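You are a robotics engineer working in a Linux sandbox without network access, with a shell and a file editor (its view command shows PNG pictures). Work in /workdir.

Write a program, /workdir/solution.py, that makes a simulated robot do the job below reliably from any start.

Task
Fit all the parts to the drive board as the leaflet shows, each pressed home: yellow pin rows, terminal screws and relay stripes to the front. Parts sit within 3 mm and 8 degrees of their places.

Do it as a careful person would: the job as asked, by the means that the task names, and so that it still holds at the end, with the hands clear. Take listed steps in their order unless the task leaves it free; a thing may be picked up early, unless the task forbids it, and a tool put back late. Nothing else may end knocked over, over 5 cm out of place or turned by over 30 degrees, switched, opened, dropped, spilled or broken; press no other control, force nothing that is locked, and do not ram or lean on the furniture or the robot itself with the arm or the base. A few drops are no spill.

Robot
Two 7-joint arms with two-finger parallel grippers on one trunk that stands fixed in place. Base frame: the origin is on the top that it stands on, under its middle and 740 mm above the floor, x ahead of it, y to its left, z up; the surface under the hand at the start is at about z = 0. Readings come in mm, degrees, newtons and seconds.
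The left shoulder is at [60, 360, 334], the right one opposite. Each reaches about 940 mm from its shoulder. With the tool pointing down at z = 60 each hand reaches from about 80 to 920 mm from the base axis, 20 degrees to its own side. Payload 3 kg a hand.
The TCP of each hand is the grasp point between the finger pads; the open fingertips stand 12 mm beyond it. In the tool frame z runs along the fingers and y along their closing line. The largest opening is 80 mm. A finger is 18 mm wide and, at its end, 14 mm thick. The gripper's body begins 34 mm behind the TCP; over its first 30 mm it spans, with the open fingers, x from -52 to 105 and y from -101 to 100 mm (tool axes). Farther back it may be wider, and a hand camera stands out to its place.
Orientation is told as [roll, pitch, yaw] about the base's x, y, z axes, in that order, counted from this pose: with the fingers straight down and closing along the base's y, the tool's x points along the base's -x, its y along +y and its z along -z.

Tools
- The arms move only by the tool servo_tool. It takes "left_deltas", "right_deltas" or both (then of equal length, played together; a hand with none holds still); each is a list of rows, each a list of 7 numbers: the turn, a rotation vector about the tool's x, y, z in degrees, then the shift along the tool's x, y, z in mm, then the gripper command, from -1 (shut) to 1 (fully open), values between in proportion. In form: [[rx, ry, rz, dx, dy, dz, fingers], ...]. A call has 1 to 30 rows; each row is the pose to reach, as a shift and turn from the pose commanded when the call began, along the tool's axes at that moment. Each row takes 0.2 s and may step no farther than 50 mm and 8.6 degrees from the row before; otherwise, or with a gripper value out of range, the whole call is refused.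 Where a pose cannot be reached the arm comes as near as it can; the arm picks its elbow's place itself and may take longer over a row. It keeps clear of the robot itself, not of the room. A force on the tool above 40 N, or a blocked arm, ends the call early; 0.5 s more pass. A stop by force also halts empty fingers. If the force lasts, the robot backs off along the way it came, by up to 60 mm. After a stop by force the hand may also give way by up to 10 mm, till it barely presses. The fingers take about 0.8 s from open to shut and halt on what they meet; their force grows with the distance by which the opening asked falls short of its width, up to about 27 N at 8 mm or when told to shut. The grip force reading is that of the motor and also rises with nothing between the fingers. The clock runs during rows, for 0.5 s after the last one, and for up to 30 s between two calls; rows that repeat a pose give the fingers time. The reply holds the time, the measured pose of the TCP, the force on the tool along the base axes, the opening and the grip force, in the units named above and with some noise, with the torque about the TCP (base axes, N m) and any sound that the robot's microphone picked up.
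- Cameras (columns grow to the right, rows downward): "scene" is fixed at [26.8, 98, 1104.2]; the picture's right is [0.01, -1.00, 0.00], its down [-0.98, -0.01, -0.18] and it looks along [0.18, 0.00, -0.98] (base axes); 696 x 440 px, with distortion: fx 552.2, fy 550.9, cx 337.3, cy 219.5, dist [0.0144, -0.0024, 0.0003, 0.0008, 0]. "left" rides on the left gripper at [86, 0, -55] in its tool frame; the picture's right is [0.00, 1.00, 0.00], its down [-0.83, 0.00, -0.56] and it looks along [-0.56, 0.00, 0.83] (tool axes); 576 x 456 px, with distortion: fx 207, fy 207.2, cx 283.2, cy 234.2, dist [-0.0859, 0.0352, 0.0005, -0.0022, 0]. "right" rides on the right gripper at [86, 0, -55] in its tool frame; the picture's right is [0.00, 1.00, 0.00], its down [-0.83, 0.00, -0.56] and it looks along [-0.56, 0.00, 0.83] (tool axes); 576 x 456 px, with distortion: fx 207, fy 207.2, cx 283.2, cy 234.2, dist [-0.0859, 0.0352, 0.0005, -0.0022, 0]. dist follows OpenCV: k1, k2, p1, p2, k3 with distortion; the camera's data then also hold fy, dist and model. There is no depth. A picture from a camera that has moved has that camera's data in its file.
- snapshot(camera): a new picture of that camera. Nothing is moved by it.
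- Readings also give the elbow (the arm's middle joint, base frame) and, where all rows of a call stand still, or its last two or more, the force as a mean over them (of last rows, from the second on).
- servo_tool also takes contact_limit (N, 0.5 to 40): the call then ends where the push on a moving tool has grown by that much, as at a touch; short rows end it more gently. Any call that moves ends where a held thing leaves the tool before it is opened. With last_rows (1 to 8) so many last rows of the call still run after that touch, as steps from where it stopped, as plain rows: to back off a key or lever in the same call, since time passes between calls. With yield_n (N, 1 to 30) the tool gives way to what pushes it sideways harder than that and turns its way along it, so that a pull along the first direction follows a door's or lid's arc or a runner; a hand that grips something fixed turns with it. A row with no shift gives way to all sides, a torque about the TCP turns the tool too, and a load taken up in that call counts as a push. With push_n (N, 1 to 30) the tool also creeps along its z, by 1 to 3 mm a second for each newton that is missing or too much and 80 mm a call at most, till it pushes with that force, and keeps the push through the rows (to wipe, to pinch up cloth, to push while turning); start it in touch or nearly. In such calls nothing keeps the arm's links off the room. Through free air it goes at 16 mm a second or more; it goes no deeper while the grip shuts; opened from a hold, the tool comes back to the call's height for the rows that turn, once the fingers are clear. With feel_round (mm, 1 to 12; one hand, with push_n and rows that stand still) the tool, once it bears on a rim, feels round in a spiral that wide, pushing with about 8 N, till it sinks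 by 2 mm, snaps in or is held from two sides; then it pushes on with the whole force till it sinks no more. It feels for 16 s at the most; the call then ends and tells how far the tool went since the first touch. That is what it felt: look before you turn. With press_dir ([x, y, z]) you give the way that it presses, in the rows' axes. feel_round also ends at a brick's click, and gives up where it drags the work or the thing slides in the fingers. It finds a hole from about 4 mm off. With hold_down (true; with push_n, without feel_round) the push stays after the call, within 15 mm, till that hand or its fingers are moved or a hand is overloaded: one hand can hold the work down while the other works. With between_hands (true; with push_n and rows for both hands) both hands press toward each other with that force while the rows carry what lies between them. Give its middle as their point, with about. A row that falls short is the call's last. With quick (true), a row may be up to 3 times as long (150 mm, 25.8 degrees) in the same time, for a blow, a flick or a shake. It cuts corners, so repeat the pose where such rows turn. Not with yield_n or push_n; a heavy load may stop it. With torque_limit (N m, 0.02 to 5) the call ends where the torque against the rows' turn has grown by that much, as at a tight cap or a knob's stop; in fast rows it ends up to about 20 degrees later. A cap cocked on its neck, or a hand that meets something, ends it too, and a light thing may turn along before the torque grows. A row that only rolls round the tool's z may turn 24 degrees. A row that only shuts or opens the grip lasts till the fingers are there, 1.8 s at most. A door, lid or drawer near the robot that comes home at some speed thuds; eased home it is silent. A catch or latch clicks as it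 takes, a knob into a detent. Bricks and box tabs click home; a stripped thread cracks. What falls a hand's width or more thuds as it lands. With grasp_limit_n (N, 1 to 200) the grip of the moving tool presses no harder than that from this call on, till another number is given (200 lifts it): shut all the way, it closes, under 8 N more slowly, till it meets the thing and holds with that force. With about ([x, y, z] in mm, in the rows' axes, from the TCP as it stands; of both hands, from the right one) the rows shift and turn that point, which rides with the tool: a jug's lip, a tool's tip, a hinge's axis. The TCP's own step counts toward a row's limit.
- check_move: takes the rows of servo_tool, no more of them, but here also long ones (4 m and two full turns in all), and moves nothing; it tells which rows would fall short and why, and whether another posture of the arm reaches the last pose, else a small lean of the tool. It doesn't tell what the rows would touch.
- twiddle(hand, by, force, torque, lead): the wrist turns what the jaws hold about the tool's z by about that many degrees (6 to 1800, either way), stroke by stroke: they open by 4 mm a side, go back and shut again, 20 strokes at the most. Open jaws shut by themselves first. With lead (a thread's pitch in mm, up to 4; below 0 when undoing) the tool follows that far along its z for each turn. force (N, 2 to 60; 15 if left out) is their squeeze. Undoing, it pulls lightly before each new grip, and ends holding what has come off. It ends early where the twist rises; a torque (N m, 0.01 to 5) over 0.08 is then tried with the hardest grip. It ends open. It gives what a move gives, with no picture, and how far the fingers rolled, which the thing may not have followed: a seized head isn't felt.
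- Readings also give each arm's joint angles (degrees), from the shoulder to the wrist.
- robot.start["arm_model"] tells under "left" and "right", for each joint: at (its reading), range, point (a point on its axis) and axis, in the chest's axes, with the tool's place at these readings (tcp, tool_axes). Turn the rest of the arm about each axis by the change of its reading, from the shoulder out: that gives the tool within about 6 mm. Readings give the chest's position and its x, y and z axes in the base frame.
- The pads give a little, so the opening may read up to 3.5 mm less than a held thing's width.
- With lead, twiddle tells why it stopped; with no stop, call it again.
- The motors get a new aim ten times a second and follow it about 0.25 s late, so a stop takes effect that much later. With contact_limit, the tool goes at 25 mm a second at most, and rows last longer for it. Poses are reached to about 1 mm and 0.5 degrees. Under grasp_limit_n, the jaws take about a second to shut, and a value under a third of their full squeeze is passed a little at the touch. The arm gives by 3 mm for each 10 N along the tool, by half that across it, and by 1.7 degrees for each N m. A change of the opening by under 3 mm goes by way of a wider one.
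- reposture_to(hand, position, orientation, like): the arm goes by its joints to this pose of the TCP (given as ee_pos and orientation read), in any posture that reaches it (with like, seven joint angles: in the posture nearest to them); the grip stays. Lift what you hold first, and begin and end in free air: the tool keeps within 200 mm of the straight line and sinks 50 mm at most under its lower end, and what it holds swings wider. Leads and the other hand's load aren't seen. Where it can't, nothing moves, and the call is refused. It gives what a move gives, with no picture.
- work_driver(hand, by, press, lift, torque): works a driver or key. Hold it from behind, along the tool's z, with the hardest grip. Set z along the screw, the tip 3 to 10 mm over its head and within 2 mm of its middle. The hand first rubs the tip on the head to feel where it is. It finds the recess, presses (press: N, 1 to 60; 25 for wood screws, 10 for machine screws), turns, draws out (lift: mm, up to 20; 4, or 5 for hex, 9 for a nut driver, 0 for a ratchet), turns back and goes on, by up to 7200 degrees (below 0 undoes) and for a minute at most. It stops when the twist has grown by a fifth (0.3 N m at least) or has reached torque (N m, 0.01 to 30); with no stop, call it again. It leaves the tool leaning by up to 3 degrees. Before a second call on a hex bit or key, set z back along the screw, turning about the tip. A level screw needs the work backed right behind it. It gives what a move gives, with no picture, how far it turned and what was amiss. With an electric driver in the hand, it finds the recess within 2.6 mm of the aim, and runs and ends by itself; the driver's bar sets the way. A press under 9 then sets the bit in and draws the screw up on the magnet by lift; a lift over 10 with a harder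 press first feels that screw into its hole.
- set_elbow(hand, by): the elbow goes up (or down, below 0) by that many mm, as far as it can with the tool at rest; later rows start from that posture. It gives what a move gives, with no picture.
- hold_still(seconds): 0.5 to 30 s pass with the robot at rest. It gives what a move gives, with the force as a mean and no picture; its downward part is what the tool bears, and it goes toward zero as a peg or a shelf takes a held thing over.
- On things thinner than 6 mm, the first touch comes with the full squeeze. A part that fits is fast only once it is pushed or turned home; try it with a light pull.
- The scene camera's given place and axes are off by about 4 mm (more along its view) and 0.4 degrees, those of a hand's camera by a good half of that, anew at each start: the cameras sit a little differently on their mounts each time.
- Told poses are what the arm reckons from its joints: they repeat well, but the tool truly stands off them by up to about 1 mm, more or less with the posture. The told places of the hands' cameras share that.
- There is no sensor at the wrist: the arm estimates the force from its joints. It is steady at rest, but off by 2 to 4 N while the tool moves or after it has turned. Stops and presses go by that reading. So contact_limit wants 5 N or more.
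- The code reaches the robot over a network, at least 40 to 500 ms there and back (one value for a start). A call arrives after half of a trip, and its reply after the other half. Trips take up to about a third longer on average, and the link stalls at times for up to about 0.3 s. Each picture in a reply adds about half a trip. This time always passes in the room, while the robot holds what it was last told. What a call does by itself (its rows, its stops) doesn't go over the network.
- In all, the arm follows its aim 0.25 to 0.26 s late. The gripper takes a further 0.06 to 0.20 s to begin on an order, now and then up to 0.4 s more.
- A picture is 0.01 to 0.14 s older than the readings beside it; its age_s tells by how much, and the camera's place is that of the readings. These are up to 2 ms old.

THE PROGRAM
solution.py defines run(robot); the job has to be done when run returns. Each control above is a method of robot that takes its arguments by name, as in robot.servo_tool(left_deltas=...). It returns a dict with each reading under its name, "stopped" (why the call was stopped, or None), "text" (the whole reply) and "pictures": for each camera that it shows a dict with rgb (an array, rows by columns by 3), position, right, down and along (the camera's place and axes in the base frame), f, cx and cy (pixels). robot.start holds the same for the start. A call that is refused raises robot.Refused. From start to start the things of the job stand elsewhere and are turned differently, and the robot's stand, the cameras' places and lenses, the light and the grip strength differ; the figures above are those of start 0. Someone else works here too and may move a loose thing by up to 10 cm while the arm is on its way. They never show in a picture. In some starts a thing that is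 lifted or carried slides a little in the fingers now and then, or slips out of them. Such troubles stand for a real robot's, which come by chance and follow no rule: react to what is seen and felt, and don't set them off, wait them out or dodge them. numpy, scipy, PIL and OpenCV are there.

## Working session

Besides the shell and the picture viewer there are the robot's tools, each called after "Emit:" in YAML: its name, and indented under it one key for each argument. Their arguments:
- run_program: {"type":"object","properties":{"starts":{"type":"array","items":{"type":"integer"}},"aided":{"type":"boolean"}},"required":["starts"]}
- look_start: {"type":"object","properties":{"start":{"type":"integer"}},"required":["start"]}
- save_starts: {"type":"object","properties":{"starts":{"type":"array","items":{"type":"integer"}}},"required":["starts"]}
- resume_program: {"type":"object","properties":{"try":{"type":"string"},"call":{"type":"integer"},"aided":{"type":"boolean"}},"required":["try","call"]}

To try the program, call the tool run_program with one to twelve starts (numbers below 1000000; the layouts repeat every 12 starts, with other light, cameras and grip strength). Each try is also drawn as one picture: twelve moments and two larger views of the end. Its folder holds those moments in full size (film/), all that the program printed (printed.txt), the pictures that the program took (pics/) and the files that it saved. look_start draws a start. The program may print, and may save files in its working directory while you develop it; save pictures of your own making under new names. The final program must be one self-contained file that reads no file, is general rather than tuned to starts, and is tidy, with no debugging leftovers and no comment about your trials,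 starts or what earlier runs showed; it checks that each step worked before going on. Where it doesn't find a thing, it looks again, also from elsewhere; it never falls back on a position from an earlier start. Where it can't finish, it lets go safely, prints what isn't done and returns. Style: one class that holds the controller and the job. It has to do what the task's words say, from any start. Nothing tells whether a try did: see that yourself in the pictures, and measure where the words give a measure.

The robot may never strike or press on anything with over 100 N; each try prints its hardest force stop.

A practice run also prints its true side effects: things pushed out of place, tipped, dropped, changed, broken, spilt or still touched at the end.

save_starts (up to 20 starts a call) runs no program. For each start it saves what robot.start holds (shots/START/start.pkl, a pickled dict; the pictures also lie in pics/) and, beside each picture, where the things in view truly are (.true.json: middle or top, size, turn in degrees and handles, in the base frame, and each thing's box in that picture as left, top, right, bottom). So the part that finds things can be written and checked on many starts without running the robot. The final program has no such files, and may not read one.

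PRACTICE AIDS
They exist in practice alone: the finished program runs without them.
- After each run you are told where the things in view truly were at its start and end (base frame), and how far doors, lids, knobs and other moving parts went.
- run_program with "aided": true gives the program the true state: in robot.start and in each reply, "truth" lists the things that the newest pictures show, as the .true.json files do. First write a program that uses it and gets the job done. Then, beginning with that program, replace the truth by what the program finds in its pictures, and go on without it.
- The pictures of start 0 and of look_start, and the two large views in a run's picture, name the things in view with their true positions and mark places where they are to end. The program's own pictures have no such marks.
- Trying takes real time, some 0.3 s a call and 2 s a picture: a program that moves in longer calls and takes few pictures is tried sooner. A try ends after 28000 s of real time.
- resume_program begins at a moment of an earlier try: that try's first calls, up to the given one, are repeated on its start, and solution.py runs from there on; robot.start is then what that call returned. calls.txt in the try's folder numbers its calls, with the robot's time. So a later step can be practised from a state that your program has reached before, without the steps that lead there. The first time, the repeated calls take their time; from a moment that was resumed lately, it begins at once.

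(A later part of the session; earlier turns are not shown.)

```bash
cd /workdir && cat src/a_geometry.py src/b_camera.py
```

```text
"""Fits the modules, fuses, terminal plugs and relays to the drive board.

Lengths are in mm and angles in degrees. A pose is a 4 x 4 matrix. A set of
boxes is a pair of arrays: their poses and their half sizes.
"""
import contextlib
import functools
import itertools
from types import SimpleNamespace as Record

import cv2
import numpy as np
from PIL import Image, ImageDraw, ImageFont
from scipy import ndimage
from scipy.optimize import least_squares
from scipy.spatial import ConvexHull
from scipy.spatial.transform import Rotation

# ---------------------------------------------------------------- geometry

X, Y, Z = np.eye(3)
CORNERS = np.array(list(itertools.product((-1., 1.), repeat=3)))


def shift(x, y=None, z=None):
    pose = np.eye(4)
    pose[:3, 3] = x if y is None else (x, y, z)
    return pose


def turn(axis, degrees=1.):
    """A turn about an axis; the axis alone is taken as a rotation vector."""
    pose = np.eye(4)
    pose[:3, :3] = cv2.Rodrigues(np.radians(np.asarray(axis, float) * degrees))[0]
    return pose


def nudge(step):
    """The pose of a rotation vector and a shift, in that order."""
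    return shift(step[3:6]) @ turn(step[:3])


def inverse(pose):
    return np.linalg.inv(pose)


def carry(pose, points):
    """Points given in the pose's frame, told in the outer frame."""
    return np.asarray(points, float) @ pose[:3, :3].T + pose[:3, 3]


def rotation_vector(pose):
    return Rotation.from_matrix(pose[:3, :3]).as_rotvec(degrees=True)


def difference(a, b):
    """The distance and the angle between two poses."""
    cosine = ((a[:3, :3] * b[:3, :3]).sum() - 1) / 2
    return np.linalg.norm(a[:3, 3] - b[:3, 3]), np.degrees(np.arccos(np.clip(cosine, -1, 1)))


def between(poses, length=12., angle=5.):
    """Poses in even steps along straight lines from the first of the given ones to the last."""
    steps = []
    for a, b in zip(poses, poses[1:]):
        move = inverse(a) @ b
        count = int(max(np.divide(difference(a, b), (length, angle)))) + 1
        whole = np.r_[rotation_vector(move), move[:3, 3]]
        steps += [a @ nudge(whole * (k + 1) / count) for k in range(count)]
    return np.array(steps)


def unit(vector):
    return vector / np.maximum(np.linalg.norm(vector, axis=-1, keepdims=True), 1e-9)


def dot(a, b):
    return (a * b).sum(-1)


def boxes_of(spans, pose=np.eye(4)):
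    """Boxes from rows of (x0, x1, y0, y1, z0, z1) in the pose's frame."""
    spans = np.array(spans, float).reshape(-1, 3, 2)
    poses = np.tile(pose, (len(spans), 1, 1))
    poses[:, :3, 3] = carry(pose, spans.mean(2))
    return poses, np.abs(spans[:, :, 1] - spans[:, :, 0]) / 2


NO_BOXES = boxes_of([])


def joined(*box_sets):
    return tuple(np.concatenate(arrays) for arrays in zip(NO_BOXES, *box_sets))


def placed(pose, boxes):
    return pose @ boxes[0], boxes[1]


def ray_spans(origins, rays, low, high):
    """How far along each ray it enters a box, and where it leaves it."""
    inverted = 1 / np.where(rays == 0, 1e-9, rays)
    a, b = (low - origins) * inverted, (high - origins) * inverted
    return np.maximum(np.minimum(a, b).max(-1), 0), np.maximum(a, b).min(-1)


def ray_reach(origins, rays, boxes):
    """How far each ray goes till it meets one of the boxes."""
    reach = np.full(rays.shape[:-1], np.inf)
    for pose, half in zip(*boxes):
        enter, leave = ray_spans(carry(inverse(pose), origins), rays @ pose[:3, :3], -half, half)
        reach = np.where(enter < leave, np.minimum(reach, enter), reach)
    return reach


def box_gap(poses, halves, fixed, cap):
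    """For each of N places of B moving boxes, the least gap to the fixed boxes (cap at most)."""
    fixed_poses, fixed_halves = fixed
    gaps = np.full(len(poses), float(cap))
    near = sphere_gaps(poses[..., :3, 3], np.linalg.norm(halves, axis=-1), fixed) < cap
    n, b, m = np.nonzero(near)
    if not len(n):
        return gaps
    to_fixed = fixed_poses[m, :3, :3].transpose(0, 2, 1)
    axes = to_fixed @ poses[n, b, :3, :3]
    offset = np.einsum('kij,kj->ki', to_fixed, poses[n, b, :3, 3] - fixed_poses[m, :3, 3])
    mine, other = np.broadcast_to(halves, poses.shape[:2] + (3,))[n, b], fixed_halves[m]
    size = np.abs(axes)
    gap = (np.abs(offset) - other - np.einsum('kij,kj->ki', size, mine)).max(1)
    n, axes, offset, mine, other, size, gap = (
        a[gap < cap] for a in (n, axes, offset, mine, other, size, gap))
    along_mine = np.abs(np.einsum('kij,ki->kj', axes, offset)) - mine - np.einsum('kij,ki->kj', size, other)
    gap = np.maximum(gap, along_mine.max(1, initial=-np.inf))
    u, v = [1, 2, 0], [2, 0, 1]
    for i in range(3):
        across = (np.abs(offset[:, [v[i]]] * axes[:, u[i]] - offset[:, [u[i]]] * axes[:, v[i]])
                  - other[:, [u[i]]] * size[:, v[i]] - other[:, [v[i]]] * size[:, u[i]]
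                  - mine[:, u] * size[:, i, v] - mine[:, v] * size[:, i, u])
        length = np.sqrt(np.maximum(1 - axes[:, i] ** 2, 1e-9))
        gap = np.maximum(gap, np.where(length > 1e-2, across / length, -np.inf).max(1, initial=-np.inf))
    np.minimum.at(gaps, n, gap)
    return gaps


def sphere_gaps(centres, radii, fixed):
    """The gap of every sphere to every fixed box, along a new last axis."""
    poses, halves = fixed
    squares = 0.
    for i in range(3):
        axis = poses[:, :3, i]
        beyond = np.abs(centres @ axis.T - dot(axis, poses[:, :3, 3])) - halves[:, i]
        squares = squares + np.maximum(beyond, 0) ** 2
    return np.sqrt(squares) - np.asarray(radii)[..., None]


# ---------------------------------------------------------------- the robot's shape

HANDS = ('left', 'right')
DOWN = np.diag([-1., 1., -1., 1.])
MIRROR = {'left': np.diag([1., -1., 1., 1.]), 'right': np.eye(4)}
SHOULDER = np.array([60., -360., 334.])  # of the right arm; the left arm is its mirror image
LINKS = ((0, 0, 0), (0, 0, -90), (0, 316, 90), (82.5, 0, 90), (-82.5, 384, -90), (0, 0, 90), (88, 0, 90))
TOOL_LENGTH = 207.
LINK_STEPS = np.array([shift(a, 0, 0) @ turn(X, twist) @ shift(0, 0, d) for a, d, twist in LINKS])
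TOOL_STEP = shift(0, 0, TOOL_LENGTH) @ turn(Z, 180)
JOINT_SIGN = np.array([1., 1., 1., -1., 1., -1., 1.])
JOINT_ZERO = np.array([0., 0., 0., 0., 0., 180., 0.])
JOINT_LOW = np.array([-164., -99., -164., 6., -164., -33., -209.])
JOINT_HIGH = np.array([164., 99., 164., 174., 164., 179., 119.])
ARM_SPHERES = np.array([  # link, centre, radius
    (0, 0, 0, -300, 74), (0, 0, 0, -240, 64), (0, 0, 0, -180, 59), (0, 0, 0, -130, 59), (0, 0, -30, -75, 58),
    (0, 0, -75, 0, 62), (0, 0, -25, 0, 59),
    (1, 0, 0, 25, 59), (1, 0, 0, 75, 62), (1, 0, -75, 30, 58), (1, 0, -130, 0, 59), (1, 0, -175, 0, 59),
    (2, 0, 0, -100, 59), (2, 0, 0, -60, 57), (2, 42, 28, -30, 57), (2, 82, 64, 0, 61), (2, 82, 20, 0, 59),
    (3, 0, 0, 20, 59), (3, 0, 0, 64, 61), (3, -42, 30, 28, 57), (3, -82, 60, 0, 57), (3, -82, 100, 0, 59),
    (4, 0, 0, -235, 59), (4, 0, 20, -195, 54), (4, 0, 55, -150, 46), (4, 0, 72, -105, 44), (4, 0, 80, -60, 46),
    (4, 0, 80, 0, 56), (4, 0, 45, 0, 52),
    (5, 0, 0, 0, 52), (5, 45, 10, 0, 52), (5, 88, 40, 0, 53), (5, 88, -12, 0, 52), (6, 0, 0, 62, 48)], float)
SPHERE_LINK = ARM_SPHERES[:, 0].astype(int)
SPHERE_RADIUS = ARM_SPHERES[:, 4]
FINGER_END = 12.
CAMERA = np.array([[0, -.827, -.562, 85.7], [1, 0, 0, 0], [0, -.562, .827, -54.6], [0, 0, 0, 1]])
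HAND_BODY = joined(
    boxes_of([(-18, 18, -97, 97, -50, -34), (-25, 25, -101, 101, -60, -41), (-32, 32, -104, 104, -100, -56),
              (-52, -20, -16, 16, -75, -43), (-27, 27, -104, 104, -138, -100), (-43, 43, -43, 43, -150, -97)]),
    boxes_of([(-12, 12, -12, 12, -25, 0)], CAMERA),
    boxes_of([(-36, 36, -6, 6, -6, 6)], shift(60, 0, -82) @ turn(Y, -26)))
FIXED_PARTS = joined(  # the trunk and the arms' feet
    boxes_of([(-125, 73, -27, 27, 76, 106), (-50, 50, -50, 50, 0, 30), (-45, 45, -38, 38, 0, 76)]),
    boxes_of([(-19, 19, -19, 19, 0, 1200)], shift(0, 0, 100) @ turn(Y, -14)),
    boxes_of([(-95, 45, side - 96, side + 96, 0, 40) for side in (360, -360)]),
    boxes_of([(-80, 60, side - 68, side + 68, 0, 140) for side in (360, -360)]))


def link_poses(joints):
    """The poses of the right arm's seven links and its tool, for N postures."""
    angles = np.radians(np.atleast_2d(joints) * JOINT_SIGN + JOINT_ZERO)
    turns = np.tile(np.eye(4), angles.shape + (1, 1))
    turns[..., 0, 0] = turns[..., 1, 1] = np.cos(angles)
    turns[..., 1, 0], turns[..., 0, 1] = np.sin(angles), -np.sin(angles)
    steps = [*(LINK_STEPS @ turns).swapaxes(0, 1), TOOL_STEP]
    return np.stack(list(itertools.accumulate(steps, np.matmul, initial=shift(SHOULDER)))[1:], 1)


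def arm_shape(hand, joints):
    """The tool's pose and the centres of the arm's spheres, for N postures."""
    poses, mirror = link_poses(joints), MIRROR[hand]
    links = poses[:, SPHERE_LINK]
    centres = np.einsum('nsij,sj->nsi', links[..., :3, :3], ARM_SPHERES[:, 1:4]) + links[..., :3, 3]
    return mirror @ poses[:, 7] @ mirror, centres * mirror.diagonal()[:3]


def postures(hand, tool, last_joint=None, margin=1.):
    """All postures that reach the tool's pose, for a range of angles of the last joint."""
    tool = MIRROR[hand] @ tool @ MIRROR[hand]
    if last_joint is None:
        last_joint = np.arange(JOINT_LOW[6] + 2, JOINT_HIGH[6], 3.)
    t7 = np.radians(last_joint)
    x6 = np.sin(t7)[:, None] * tool[:3, 1] - np.cos(t7)[:, None] * tool[:3, 0]
    y6 = -tool[:3, 2]
    reach = SHOULDER - (tool[:3, 3] + TOOL_LENGTH * y6 - LINKS[6][0] * x6)
    upper, lower, crank = LINKS[2][1], LINKS[4][1], LINKS[3][0]
    l1, l2 = np.hypot(upper, crank), np.hypot(lower, crank)
    found = []
    with np.errstate(invalid='ignore'):
        t4 = (np.arctan2(upper, crank) + np.arctan2(lower, crank) - 2 * np.pi
              + np.arccos((l1 * l1 + l2 * l2 - dot(reach, reach)) / (2 * l1 * l2)))
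        c4, s4 = np.cos(t4)[:, None], np.sin(t4)[:, None]
        across, along = crank - crank * c4 - upper * s4, crank * s4 - upper * c4 - lower
        a, b = dot(reach, x6), reach @ y6
        for wrist in (1, -1):
            t6 = np.arctan2(a, b) + wrist * np.arccos(along[:, 0] / np.hypot(a, b))
            c6, s6 = np.cos(t6)[:, None], np.sin(t6)[:, None]
            z5, x5 = s6 * x6 + c6 * y6, c6 * x6 - s6 * y6
            x4 = unit((reach - along * z5) / across)
            t5 = np.arctan2(-dot(x5, np.cross(x4, z5)), dot(x5, x4))
            x3, z3 = c4 * x4 - s4 * z5, s4 * x4 + c4 * z5
            t1, t2 = np.arctan2(z3[:, 1], z3[:, 0]), np.arccos(z3[:, 2])
            z2 = np.stack([-np.sin(t1), np.cos(t1), 0 * t1], 1)
            t3 = np.arctan2(dot(x3, z2), dot(x3, np.cross(z2, z3)))
            found += [np.stack([t1, t2, t3, t4, t5, t6, t7], 1),
                      np.stack([t1 + np.pi, -t2, t3 + np.pi, t4, t5, t6, t7], 1)]
    joints = (np.degrees(np.concatenate(found)) - JOINT_ZERO) * JOINT_SIGN
    joints = (joints[np.isfinite(joints).all(1)] - JOINT_LOW) % 360 + JOINT_LOW
    return joints[joint_room(joints).min(1) >= margin]


def followed(hand, joints, tools):
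    """How N postures change as the tool passes through some poses, and whether each keeps up with it."""
    track, keeps_up = [], np.ones(len(joints), bool)
    for tool in MIRROR[hand] @ tools @ MIRROR[hand]:
        for _ in range(3):
            poses = link_poses(joints)
            axes, at = poses[:, :7, :3, 2] * JOINT_SIGN[:, None], poses[:, 7, :3]
            miss = np.c_[tool[:3, 3] - at[..., 3], 100 * np.cross(at[..., :3], tool[:3, :3], axis=-2).sum(-1)]
            rates = np.concatenate([np.cross(axes, at[:, None, :, 3] - poses[:, :7, :3, 3]), 200 * axes], -1)
            free = rates * np.clip(joint_room(joints) / 6, .01, 1)[..., None]
            step = free @ np.linalg.solve(rates.swapaxes(1, 2) @ free + np.eye(6), miss[..., None])
            joints = np.clip(joints + np.clip(np.degrees(step[..., 0]), -9, 9), JOINT_LOW, JOINT_HIGH)
        keeps_up &= np.abs(miss).max(1) < 1
        track.append(joints)
    return np.stack(track, 1), keeps_up


def joint_room(joints):
    return np.minimum(joints - JOINT_LOW, JOINT_HIGH - joints)


@functools.cache
def finger_boxes(opening):
    """The boxes of both fingers in the tool's frame."""
    sides = [turn(Z, angle) @ shift(0, opening / 2, 0) for angle in (0, 180)]
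    return joined(*[boxes_of([(-9, 9, 0, 14, -8, FINGER_END)], side) for side in sides],
                  *[boxes_of([(-9.5, 9.5, -11, 0, -46, -4)], side @ shift(0, 14, FINGER_END) @ turn(X, 19))
                    for side in sides])


def tool_gap(tools, boxes, fixed, cap=20.):
    """For N poses of the tool, the least gap between boxes that ride on it and fixed ones."""
    return box_gap(tools[:, None] @ boxes[0], boxes[1], fixed, cap)


def hand_boxes(opening):
    return joined(HAND_BODY, finger_boxes(opening))


def hand_to_spheres(tools, boxes, centres, radii):
    """For N poses of the tool, the least gap between boxes that ride on it and spheres."""
    in_tool = (centres - tools[:, None, :3, 3]) @ tools[:, :3, :3]
    return sphere_gaps(in_tool, radii, boxes).min((1, 2))


def spheres_gap(centres, radii, other_centres, other_radii):
    """For N places of some spheres, the least gap to other spheres."""
    squares = (dot(centres, centres)[..., None] + dot(other_centres, other_centres)[..., None, :]
               - 2 * centres @ other_centres.swapaxes(-1, -2))
    return (np.sqrt(np.abs(squares)) - radii[:, None] - other_radii).min((-1, -2))


def own_gap(tools, centres, boxes):
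    """For N postures, the least gap between the hand or wrist and the same arm's lower links."""
    number = np.arange(len(SPHERE_LINK)) - np.argmax(SPHERE_LINK == 4)
    lower, wrist = SPHERE_LINK <= 1, number >= 3
    near = lower | ((number >= 0) & (number < 4))
    return np.minimum(spheres_gap(centres[:, lower], SPHERE_RADIUS[lower], centres[:, wrist], SPHERE_RADIUS[wrist]),
                      hand_to_spheres(tools, boxes, centres[:, near], SPHERE_RADIUS[near]))


# ---------------------------------------------------------------- cameras

def camera_pose(picture):
    """The pose of a picture's camera as it is told."""
    pose = shift(np.array(picture['position'], float))
    u, _, vt = np.linalg.svd(np.column_stack([picture[axis] for axis in ('right', 'down', 'along')]))
    pose[:3, :3] = u @ vt
    return pose


def lens_of(picture):
    """The camera's lens, with the ray through each pixel."""
    height, width = picture['rgb'].shape[:2]
    focal = np.array([picture['f'], picture.get('fy', picture['f'])], float)
    middle = np.array([picture['cx'], picture['cy']], float)
    lens = Record(focal=focal, middle=middle, size=np.array([width, height]),
                  bend=np.array(picture.get('dist', np.zeros(5)), float))
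    seen = (np.stack(np.meshgrid(np.arange(width), np.arange(height)), -1) - middle) / focal
    flat = seen.copy()
    for _ in range(8):
        flat += seen - bent(lens, flat)
    lens.rays = np.dstack([flat, np.ones((height, width))]).astype(np.float32)
    lens.field = np.abs(flat).max((0, 1))
    return lens


def bent(lens, flat):
    k1, k2, p1, p2, k3 = lens.bend
    x, y = flat[..., 0], flat[..., 1]
    r2 = x * x + y * y
    radial = 1 + r2 * (k1 + r2 * (k2 + r2 * k3))
    return np.stack([x * radial + 2 * p1 * x * y + p2 * (r2 + 2 * x * x),
                     y * radial + p1 * (r2 + 2 * y * y) + 2 * p2 * x * y], -1)


def project(view, points):
    """The pixels of points of the base frame; what is out of view lands beyond the picture's rim."""
    local = (np.asarray(points, float) - view.pose[:3, 3]) @ view.pose[:3, :3]
    flat = local[..., :2] / np.maximum(local[..., 2:], 1e-3)
    flat = np.clip(flat, -1.5 * view.lens.field, 1.5 * view.lens.field)
    return bent(view.lens, flat) * view.lens.focal + view.lens.middle


def inside(view, pixels, rim=0):
    return ((pixels >= rim) & (pixels <= view.lens.size - 1 - rim)).all(-1)


def sample(image, pixels):
    """The image's values at a 2-D array of pixels; zero beyond its rim."""
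    return cv2.remap(image, pixels.astype(np.float32), None, cv2.INTER_LINEAR)


def in_sight(view, pixels):
    """Whether the pixels show the room, rather than the camera's own hand."""
    return sample(view.clear, pixels) > 0


def clear_of_hand(lens, opening):
    """The part of a hand camera's picture that its own hand leaves clear."""
    camera = Record(pose=CAMERA, lens=lens)
    clear = np.ones(lens.rays.shape[:2], np.uint8)
    rays = lens.rays @ CAMERA[:3, :3].T
    clear[rays[..., 2] < -.42 * rays[..., 0]] = 0
    for pose, half in zip(*finger_boxes(opening)):
        outline = project(camera, carry(pose, CORNERS * (half + 3.5))).astype(np.int32)
        cv2.fillConvexPoly(clear, cv2.convexHull(outline), 0)
    return clear


def plane(pose, half_width, half_height, step):
    """A grid of points about the pose's origin in its x-y plane, with y upward."""
    across, up = (np.arange(-int(half / step), int(half / step) + 1) * step for half in (half_width, half_height))
    return pose[:3, 3] + across[:, None] * pose[:3, 0] - up[:, None, None] * pose[:3, 1]
```

```bash
cd /workdir && cat src/h_motion.py src/i_look.py
```

```text
# ---------------------------------------------------------------- the controller and the job

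PARKED = np.array([0., -15., 0., 85., 0., 110., 0.])
JOINT_REACH = np.radians([800., 800., 550., 550., 280., 280., 130.])  # how far a degree of each joint moves the hand
FREE_AIR = 52.  # the gap that the hand keeps when the arm goes by its joints


class Setback(Exception):
    """A step that could not be done as planned."""


class Assembler:
    """Finds the parts and fits them, with one arm at work at a time while the other is parked."""

    def __init__(self, robot):
        self.robot, self.reading = robot, robot.start
        self.random = np.random.default_rng(0)
        self.arms = [Record(name=hand, frame=np.eye(4), mount=np.eye(4), calibrated=False, offsets=[],
                            opening=self.reading[hand + '_grip_width'], held=None,
                            lens=lens_of(robot.start['pictures'][hand])) for hand in HANDS]
        for self.arm in self.arms:
            self.arm.aim, self.arm.rest = self.tool(), self.joints()
        self.fixed = joined(FIXED_PARTS, boxes_of([(-45, 45, -30, 30, -50, 10)],
                                                  camera_pose(robot.start['pictures']['scene'])))
        self.walls = self.clutter = self.supports = NO_BOXES
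        self.board = None
        self.things = []

    # ------------------------------------------------------------ readings and clearances

    def tool(self):
        """The measured pose of the working hand."""
        pose = shift(np.array(self.reading[self.arm.name + '_ee_pos']))
        angles = self.reading[self.arm.name + '_orientation']
        pose[:3, :3] = Rotation.from_euler('xyz', angles, degrees=True).as_matrix()
        return self.arm.frame @ pose @ DOWN

    def joints(self):
        return np.array(self.reading[self.arm.name + '_joint angles'], float)

    def width(self):
        return self.reading[self.arm.name + '_grip_width']

    def obstacles(self, *but):
        """All that stands in the room, but for some things."""
        return joined(self.fixed, self.walls, self.clutter, self.supports,
                      *[thing.boxes for thing in self.things if not any(thing is other for other in but)])

    def riding(self):
        """The working hand with what it holds, in the tool's frame."""
        held = self.arm.held
        hand = hand_boxes(round(max(self.arm.opening, self.width())))
        return joined(hand, placed(held.pose, held.model.boxes)) if held else hand

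    def slack(self, arm, joints):
        """For N postures, the room that an arm's links have beyond their margins."""
        other = self.arms[arm is self.arms[0]]
        other_tool, other_centres = (a[0] for a in arm_shape(other.name, other.rest))
        other_hand = placed(other_tool, HAND_BODY)
        tools, centres = arm_shape(arm.name, joints)
        moving = SPHERE_LINK >= 1
        room = joined(self.fixed, self.walls, self.clutter, self.supports, other_hand)
        return np.min([sphere_gaps(centres[:, moving], SPHERE_RADIUS[moving], room).min((1, 2)) - 14,
                       spheres_gap(centres, SPHERE_RADIUS, other_centres, SPHERE_RADIUS) - 20,
                       hand_to_spheres(tools, HAND_BODY, other_centres, SPHERE_RADIUS) - 15,
                       tool_gap(tools, hand_boxes(40), other_hand, 80) - 30,
                       own_gap(tools, centres, hand_boxes(40)) - 8], 0)

    def ease(self, arm, joints, poses):
        """For N postures, how easily the arm follows the tool through some poses; below zero if it can't."""
        track, keeps_up = followed(arm.name, joints, between(poses, 20., 7.))
        slack = self.slack(arm, track.reshape(-1, 7)).reshape(len(joints), -1).min(1)
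        return np.where(keeps_up, np.minimum(slack, joint_room(track).min((1, 2)) - 1), -np.inf)

    def postures_for(self, arm, poses):
        """The postures at the first of some poses from which an arm can pass through them, and their ease."""
        joints = postures(arm.name, poses[-1])
        if len(joints):
            ease = np.minimum(self.slack(arm, joints), joint_room(joints).min(1))
            joints = joints[ease > 0][np.argsort(self.strain(joints, ease)[ease > 0])][:24:2]
        if not len(joints):
            return joints, np.zeros(0)
        ease = self.ease(arm, joints, [poses[-1], *poses[::-1]])
        joints = followed(arm.name, joints, between([poses[-1], *poses[::-1]], 20., 7.))[0][:, -1]
        return joints[ease > 0], ease[ease > 0]

    @staticmethod
    def strain(joints, ease):
        return np.maximum(22 - ease, 0) ** 2 + np.linalg.norm(joints * (.5, .2, 1, 0, .6, 0, 0), axis=-1)

    def in_free_air(self, pose, riding):
        """Poses near a given one at which the hand is well clear of everything, the nearest first."""
        ways = unit(np.array([Z, Z - pose[:3, 2], *[Z + turn(Z, angle)[:3, 0] * lean
                                                    for lean in (.7, 2) for angle in range(0, 360, 45)]]))
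        lengths = np.arange(0, 250, 8.)
        tools = np.array([shift(way * length) @ pose for way in ways for length in lengths])
        gaps = tool_gap(tools, riding, self.obstacles(), FREE_AIR + 1).reshape(len(ways), -1)
        usable = (gaps > FREE_AIR) & (np.minimum.accumulate(gaps, 1) >= np.minimum(gaps[:, :1] - .5, 5))
        ends = sorted((row.argmax() + 2 * (k > 0), k * len(lengths) + row.argmax())
                      for k, row in enumerate(usable) if row.any())
        return [tools[index] for _, index in ends[:1 if gaps[0, 0] > FREE_AIR else 4]]

    # ------------------------------------------------------------ moving

    def slide(self, *goals, step=30., rest=0, **options):
        """Moves the tool along straight lines. With a contact limit, it tells whether the tool met something."""
        arm = self.arm
        poses = list(between([arm.aim, *(goals or [arm.aim])], step, 6.))
        poses += poses[-1:] * rest
        for first in range(0, len(poses), 28):
            moves = inverse(arm.aim) @ poses[first:first + 28]
            rows = np.array([[*rotation_vector(move), *move[:3, 3], min(arm.opening / 40 - 1, 1)] for move in moves])
            self.reading = self.robot.servo_tool(**{arm.name + '_deltas': rows.tolist()}, **options)
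            arm.aim = self.tool() if self.reading['stopped'] else arm.aim @ moves[-1]
            if self.reading['stopped']:
                if 'contact_limit' not in options:
                    raise Setback(f"the {arm.name} arm stopped: {self.reading['stopped']}")
                return True
        return False

    def is_clear(self, way):
        """Whether the hand keeps a gap along a way, which may be narrow only toward a narrow end."""
        tools = np.array([way[0], *between(way, 6., 3.)])
        gaps = tool_gap(tools, self.riding(), self.obstacles(), 12)
        steps = np.arange(len(gaps))
        return (gaps >= np.minimum(np.minimum(gaps[0] + steps, gaps[-1] + steps[::-1]) - 2, 10)).all()

    def go(self, *poses):
        """Brings the tool to the first of some poses, in a posture from which it can follow the others."""
        arm, goal = self.arm, poses[0]
        heights = max(arm.aim[2, 3], goal[2, 3]) + np.array([0, 25, 60])
        ways = [[arm.aim, goal]] + [[arm.aim, *[shift(0, 0, z - end[2, 3]) @ end for end in (arm.aim, goal)], goal]
                                    for z in heights]
        way = next(filter(self.is_clear, ways), None)
        ease = self.ease(arm, self.joints()[None], [*way, *poses[1:]])[0] if way else -1
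        if ease < 12 and self.go_round(poses, better_than=ease + 3 if ease > 0 else 0):
            way = [arm.aim, goal] if max(difference(arm.aim, goal)) > 2 else [arm.aim]
        elif ease <= 0:
            raise Setback(f'the {arm.name} arm finds no way there')
        if way[1:]:
            self.slide(*way[1:])
        miss = inverse(arm.aim) @ self.tool()
        if max(difference(miss, np.eye(4))) > 4:
            arm.aim = self.tool()
            raise Setback(f'the {arm.name} arm fell short')
        arm.aim = arm.aim @ nudge(.4 * np.r_[rotation_vector(miss), miss[:3, 3]])

    def go_round(self, poses, better_than):
        """Brings the arm by its joints to free air near the first of some poses, if that suits them better."""
        for entry in self.in_free_air(poses[0], self.riding()):
            joints, ease = self.postures_for(self.arm, [entry, *poses])
            joints, ease = joints[ease > better_than], ease[ease > better_than]
            costs = self.strain(joints, ease) + .5 * np.linalg.norm(joints - self.joints(), axis=1)
            if any(self.swing(posture) for posture in joints[np.argsort(costs)[:2]]):
                return True
        return False

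    def swing(self, posture):
        """Brings the arm to a posture through free air; tells whether there was a way."""
        arm = self.arm
        for exit_ in self.in_free_air(arm.aim, self.riding()):
            way_out = [arm.aim, exit_]
            present = self.ease(arm, self.joints()[None], [arm.aim, arm.aim])[0]
            if self.ease(arm, self.joints()[None], way_out)[0] >= min(present, 0) - 3:
                break
        else:
            return False
        last = followed(arm.name, self.joints()[None], between(way_out))[0][0, -1]
        route = self.route(last, posture)
        if route and difference(*way_out)[0] > 1:
            self.slide(exit_)
        for node in route:
            count = int(np.abs((node - last)[:6]).max() // 70) + 1
            for joints in np.linspace(last, node, count + 1)[1:]:
                pose = arm_shape(arm.name, joints)[0][0] @ DOWN
                angles = Rotation.from_matrix(pose[:3, :3]).as_euler('xyz', degrees=True)
                try:
                    self.reading = self.robot.reposture_to(hand=arm.name, position=pose[:3, 3].tolist(),
                                                           orientation=angles.tolist(), like=joints.tolist())
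                except self.robot.Refused as refusal:
                    raise Setback(f'the {arm.name} arm did not move: {refusal}') from None
                arm.aim = self.tool()
                if self.reading['stopped']:
                    raise Setback(f"the {arm.name} arm stopped: {self.reading['stopped']}")
            last = node
        return bool(route)

    def route(self, start, goal):
        """Postures that lead from one to another in straight moves of the joints; none if no way is found."""
        riding, obstacles, ends = self.riding(), self.obstacles(), np.array([start, goal])

        def room(joints, gap):
            tools = arm_shape(self.arm.name, joints)[0]
            return np.minimum(self.slack(self.arm, joints) - 10, tool_gap(tools, riding, obstacles, gap + 1) - gap)

        def free(a, b):
            way = np.linspace(a, b, int(np.linalg.norm((b - a) * JOINT_REACH) / 15) + 2)
            away = np.linalg.norm((way[:, None] - ends) * JOINT_REACH, axis=-1)
            allowed = np.minimum(0, (tight + away / 25).min(1))
            return all((room(way[::every], 40) >= allowed[::every]).all() for every in (8, 1))

        tight = np.minimum(room(ends, 40), 0) - 1
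        if free(start, goal):
            return [goal]
        trees = [[[start]], [[goal]]]
        for attempt in range(300):
            mine, other = trees[attempt % 2], trees[1 - attempt % 2]
            aim = self.random.dirichlet((1, 1, 1)) @ [start, goal, PARKED]
            aim = np.clip(aim + self.random.normal(size=7) * min(50, 5 + attempt / 3), JOINT_LOW + 8, JOINT_HIGH - 8)
            branch = min(mine, key=lambda way: np.linalg.norm((way[-1] - aim) * JOINT_REACH))
            nodes = branch[-1] + np.outer((1, .5, .2), aim - branch[-1])
            node = next((node for node in nodes[room(nodes, FREE_AIR) > 0] if free(branch[-1], node)), None)
            if node is None:
                continue
            mine.append(branch + [node])
            twin = min(other, key=lambda way: np.linalg.norm((way[-1] - node) * JOINT_REACH))
            if free(node, twin[-1]):
                way, short, at = (mine[-1] + twin[::-1])[::-1 if attempt % 2 else 1], [], 0
                while at < len(way) - 1:
                    at = next(k for k in range(len(way) - 1, at, -1) if k == at + 1 or free(way[at], way[k]))
                    short.append(way[at])
                return short
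        return []

    def park(self):
        if np.abs(self.joints() - PARKED).max() > 15 and not self.swing(PARKED):
            raise Setback(f'the {self.arm.name} arm finds no way to its parking place')
        self.arm.rest = self.joints()

    def use(self, arm):
        if arm is not self.arm:
            self.park()
            self.arm = arm

    # ------------------------------------------------------------ looking

    def snapshot(self, picture=None):
        """A view from the working hand's camera."""
        arm = self.arm
        picture = picture or self.robot.snapshot(camera=arm.name)['pictures'][arm.name]
        told = camera_pose(picture)
        arm.offsets.append((told - inverse(arm.frame) @ self.tool() @ CAMERA)[:3, 3])
        told = shift(-np.mean(arm.offsets, 0)) @ told
        view = Record(hand=arm.name, rgb=np.ascontiguousarray(picture['rgb']), lens=arm.lens, told=told,
                      pose=arm.frame @ told @ arm.mount, clear=clear_of_hand(arm.lens, round(self.width())))
        spheres = [arm_shape(hand, self.reading[hand + '_joint angles'])[1][0] for hand in HANDS]
        return masked(view, FIXED_PARTS, spheres)

    def look_at(self, point, distance, earlier=(), field=.75, lowest=30, subject=None):
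        """A view of a point from about a distance, from a side that earlier views haven't shown.

        The point is seen within a field about the picture's clear middle, from higher than the lowest angle.
        """
        arm, random, count = self.arm, self.random, 900
        arm.opening = 0.
        angles = random.uniform((-180, -25, -22), (180, 35, 22), (count, 3))
        tools = np.tile(arm.aim, (count, 1, 1))
        tools[200:, :3, :3] = Rotation.from_euler('ZYX', angles[200:] * (1, -1, 1), True).as_matrix() @ DOWN[:3, :3]
        rays = unit(np.c_[random.uniform(-field, field, (count, 2)) * (1, .5) - (0, .3), np.ones(count)])
        sides = -np.einsum('nij,nj->ni', (tools @ CAMERA)[:, :3, :3], rays)
        distances = distance * (1 + .7 * random.random(count) ** 3)
        tools[:, :3, 3] += point + sides * distances[:, None] - (tools @ CAMERA)[:, :3, 3]
        usable = (sides[:, 2] > np.sin(np.radians(lowest))) & (tool_gap(tools, self.riding(), self.obstacles()) > 14)
        tools, sides, distances = tools[usable], sides[usable], distances[usable]
        spots = point + np.array([(7, 0, 1), (-7, 0, 1), (0, 7, 1), (0, -7, 1), (0, 0, 4)])[:, None]
        shown = (ray_reach(spots, sides + 0 * spots, self.obstacles(subject)) > distances).mean(0)
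        seen_from = np.array([-Z] + [unit(view.pose[:3, 3] - point) for view in earlier])
        novelty = np.minimum(np.degrees(np.arccos(np.clip(sides @ seen_from.T, -1, 1))).min(1), 65)
        effort = np.array([np.dot(difference(arm.aim, tool), (.02, .15)) for tool in tools])
        worth = novelty + 100 * shown - 80 * distances / distance - effort
        tries = 0
        for tool in tools[shown > .3][np.argsort(-worth[shown > .3])][:150]:
            joints = postures(arm.name, tool, margin=5)
            if len(joints) and self.slack(arm, joints[::3]).max() > 3 and tries < 6:
                tries += 1
                with contextlib.suppress(Setback):
                    self.go(tool)
                    return self.snapshot()
        raise Setback(f'the {arm.name} camera cannot get a view')

    def arms_for(self, point):
        """Both arms, first the one that reaches a point more easily."""
        def awkwardness(arm):
            reach = np.linalg.norm((point - carry(MIRROR[arm.name], SHOULDER))[:2])
            return max(3 * (260 - reach), reach - 700, 0) + 15 * (arm is not self.arm)
        return sorted(self.arms, key=awkwardness)

    def sweep(self, xs, ys, height):
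        """Views from a height, over as many points of a grid as the cameras can get at."""
        views, points = [], [np.array([x, y, height - 100.]) for x in xs for y in ys]
        while points:
            nearest = np.argmin([np.linalg.norm(point - self.arm.aim[:3, 3])
                                 + 1e4 * (self.arms_for(point)[0] is not self.arm) for point in points])
            point = points.pop(nearest)
            with contextlib.suppress(Setback):
                self.use(self.arms_for(point)[0])
                views.append(self.look_at(point, 100, field=.1, lowest=80))
        return views

    def calibrate(self):
        """Sets the working arm and its camera right by the board's print; the first arm sets the board right."""
        arm, views = self.arm, []
        for number, aim in enumerate(3 * [(-55, -35), (-50, 30), (0, 0), (50, 35), (55, -30)] * 2):
            with contextlib.suppress(Setback):
                views.append(self.look_at(carry(self.board, (*aim, 14)), 105, views, field=.3, lowest=48))
            if number % 10 == 9:
                for reach in (16, 4, 3):
                    arm.frame, arm.mount, agreed = calibration(views, self.board, reach)
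                    if not any(other.calibrated for other in self.arms):
                        level = shift(*arm.frame[:2, 3], 0) @ turn(Z, rotation_vector(arm.frame)[2])
                        self.board, arm.frame = inverse(level) @ self.board, inverse(level) @ arm.frame
                    for view in views:
                        view.pose = arm.frame @ view.told @ arm.mount
                arm.aim, arm.calibrated = self.tool(), agreed >= 50
                if arm.calibrated:
                    return
        raise Setback(f"the {arm.name} camera cannot read the board's print")

    def map_table(self, views):
        for view in views:
            arm = self.arms[HANDS.index(view.hand)]
            view.pose = arm.frame @ view.told @ arm.mount
        self.walls, self.pads = find_walls(views), find_pads(views)
        self.supports = joined(self.pads, placed(self.board, joined(BOARD_BOXES, SOCKET_BOXES)))
        walls = tuple(array[1:] for array in self.walls)
        self.clutter = find_clutter(views, joined(FIXED_PARTS, walls, self.supports))

    def overview(self):
        """Maps the room from high above."""
        views = []
        for self.arm in self.arms:
            views.append(self.snapshot(self.robot.start['pictures'][self.arm.name]))
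        self.walls = find_walls(views)
        for self.arm in self.arms:
            self.arm.opening = 0.
            self.slide(shift(0, 0, max(TALLEST + 70 - self.arm.aim[2, 3], 0)) @ self.arm.aim, rest=3)
            self.park()
            views.append(self.snapshot())
        self.walls = find_walls(views)
        far, left = (self.walls[0][k + 1, k, 3] - self.walls[1][k + 1, k] for k in (0, 1))
        self.clutter = boxes_of([(220, 1500, -1500, 1500, 0, TALLEST)])
        for height in (TALLEST + 130, TALLEST + 200):
            views += self.sweep((220, far - 130), np.linspace(-330, left - 170, 4), height)
            self.board = find_board(views)
            if self.board is not None:
                break
        else:
            raise Setback('the drive board is not to be seen')
        self.map_table(views)
        return views

    def survey(self):
        """Maps the room, sets the cameras right, and maps it again from nearer."""
        views = self.overview()
        for arm in self.arms_for(self.arm.aim[:3, 3]):
            self.use(arm)
            self.calibrate()
        x, y, _ = self.board[:3, 3]
        near = self.sweep(x + np.array([-210, -40, 120]), y + np.array([-400, -230, -60, 110, 270]), 230)
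        self.map_table(views + near)
        return views, near
```

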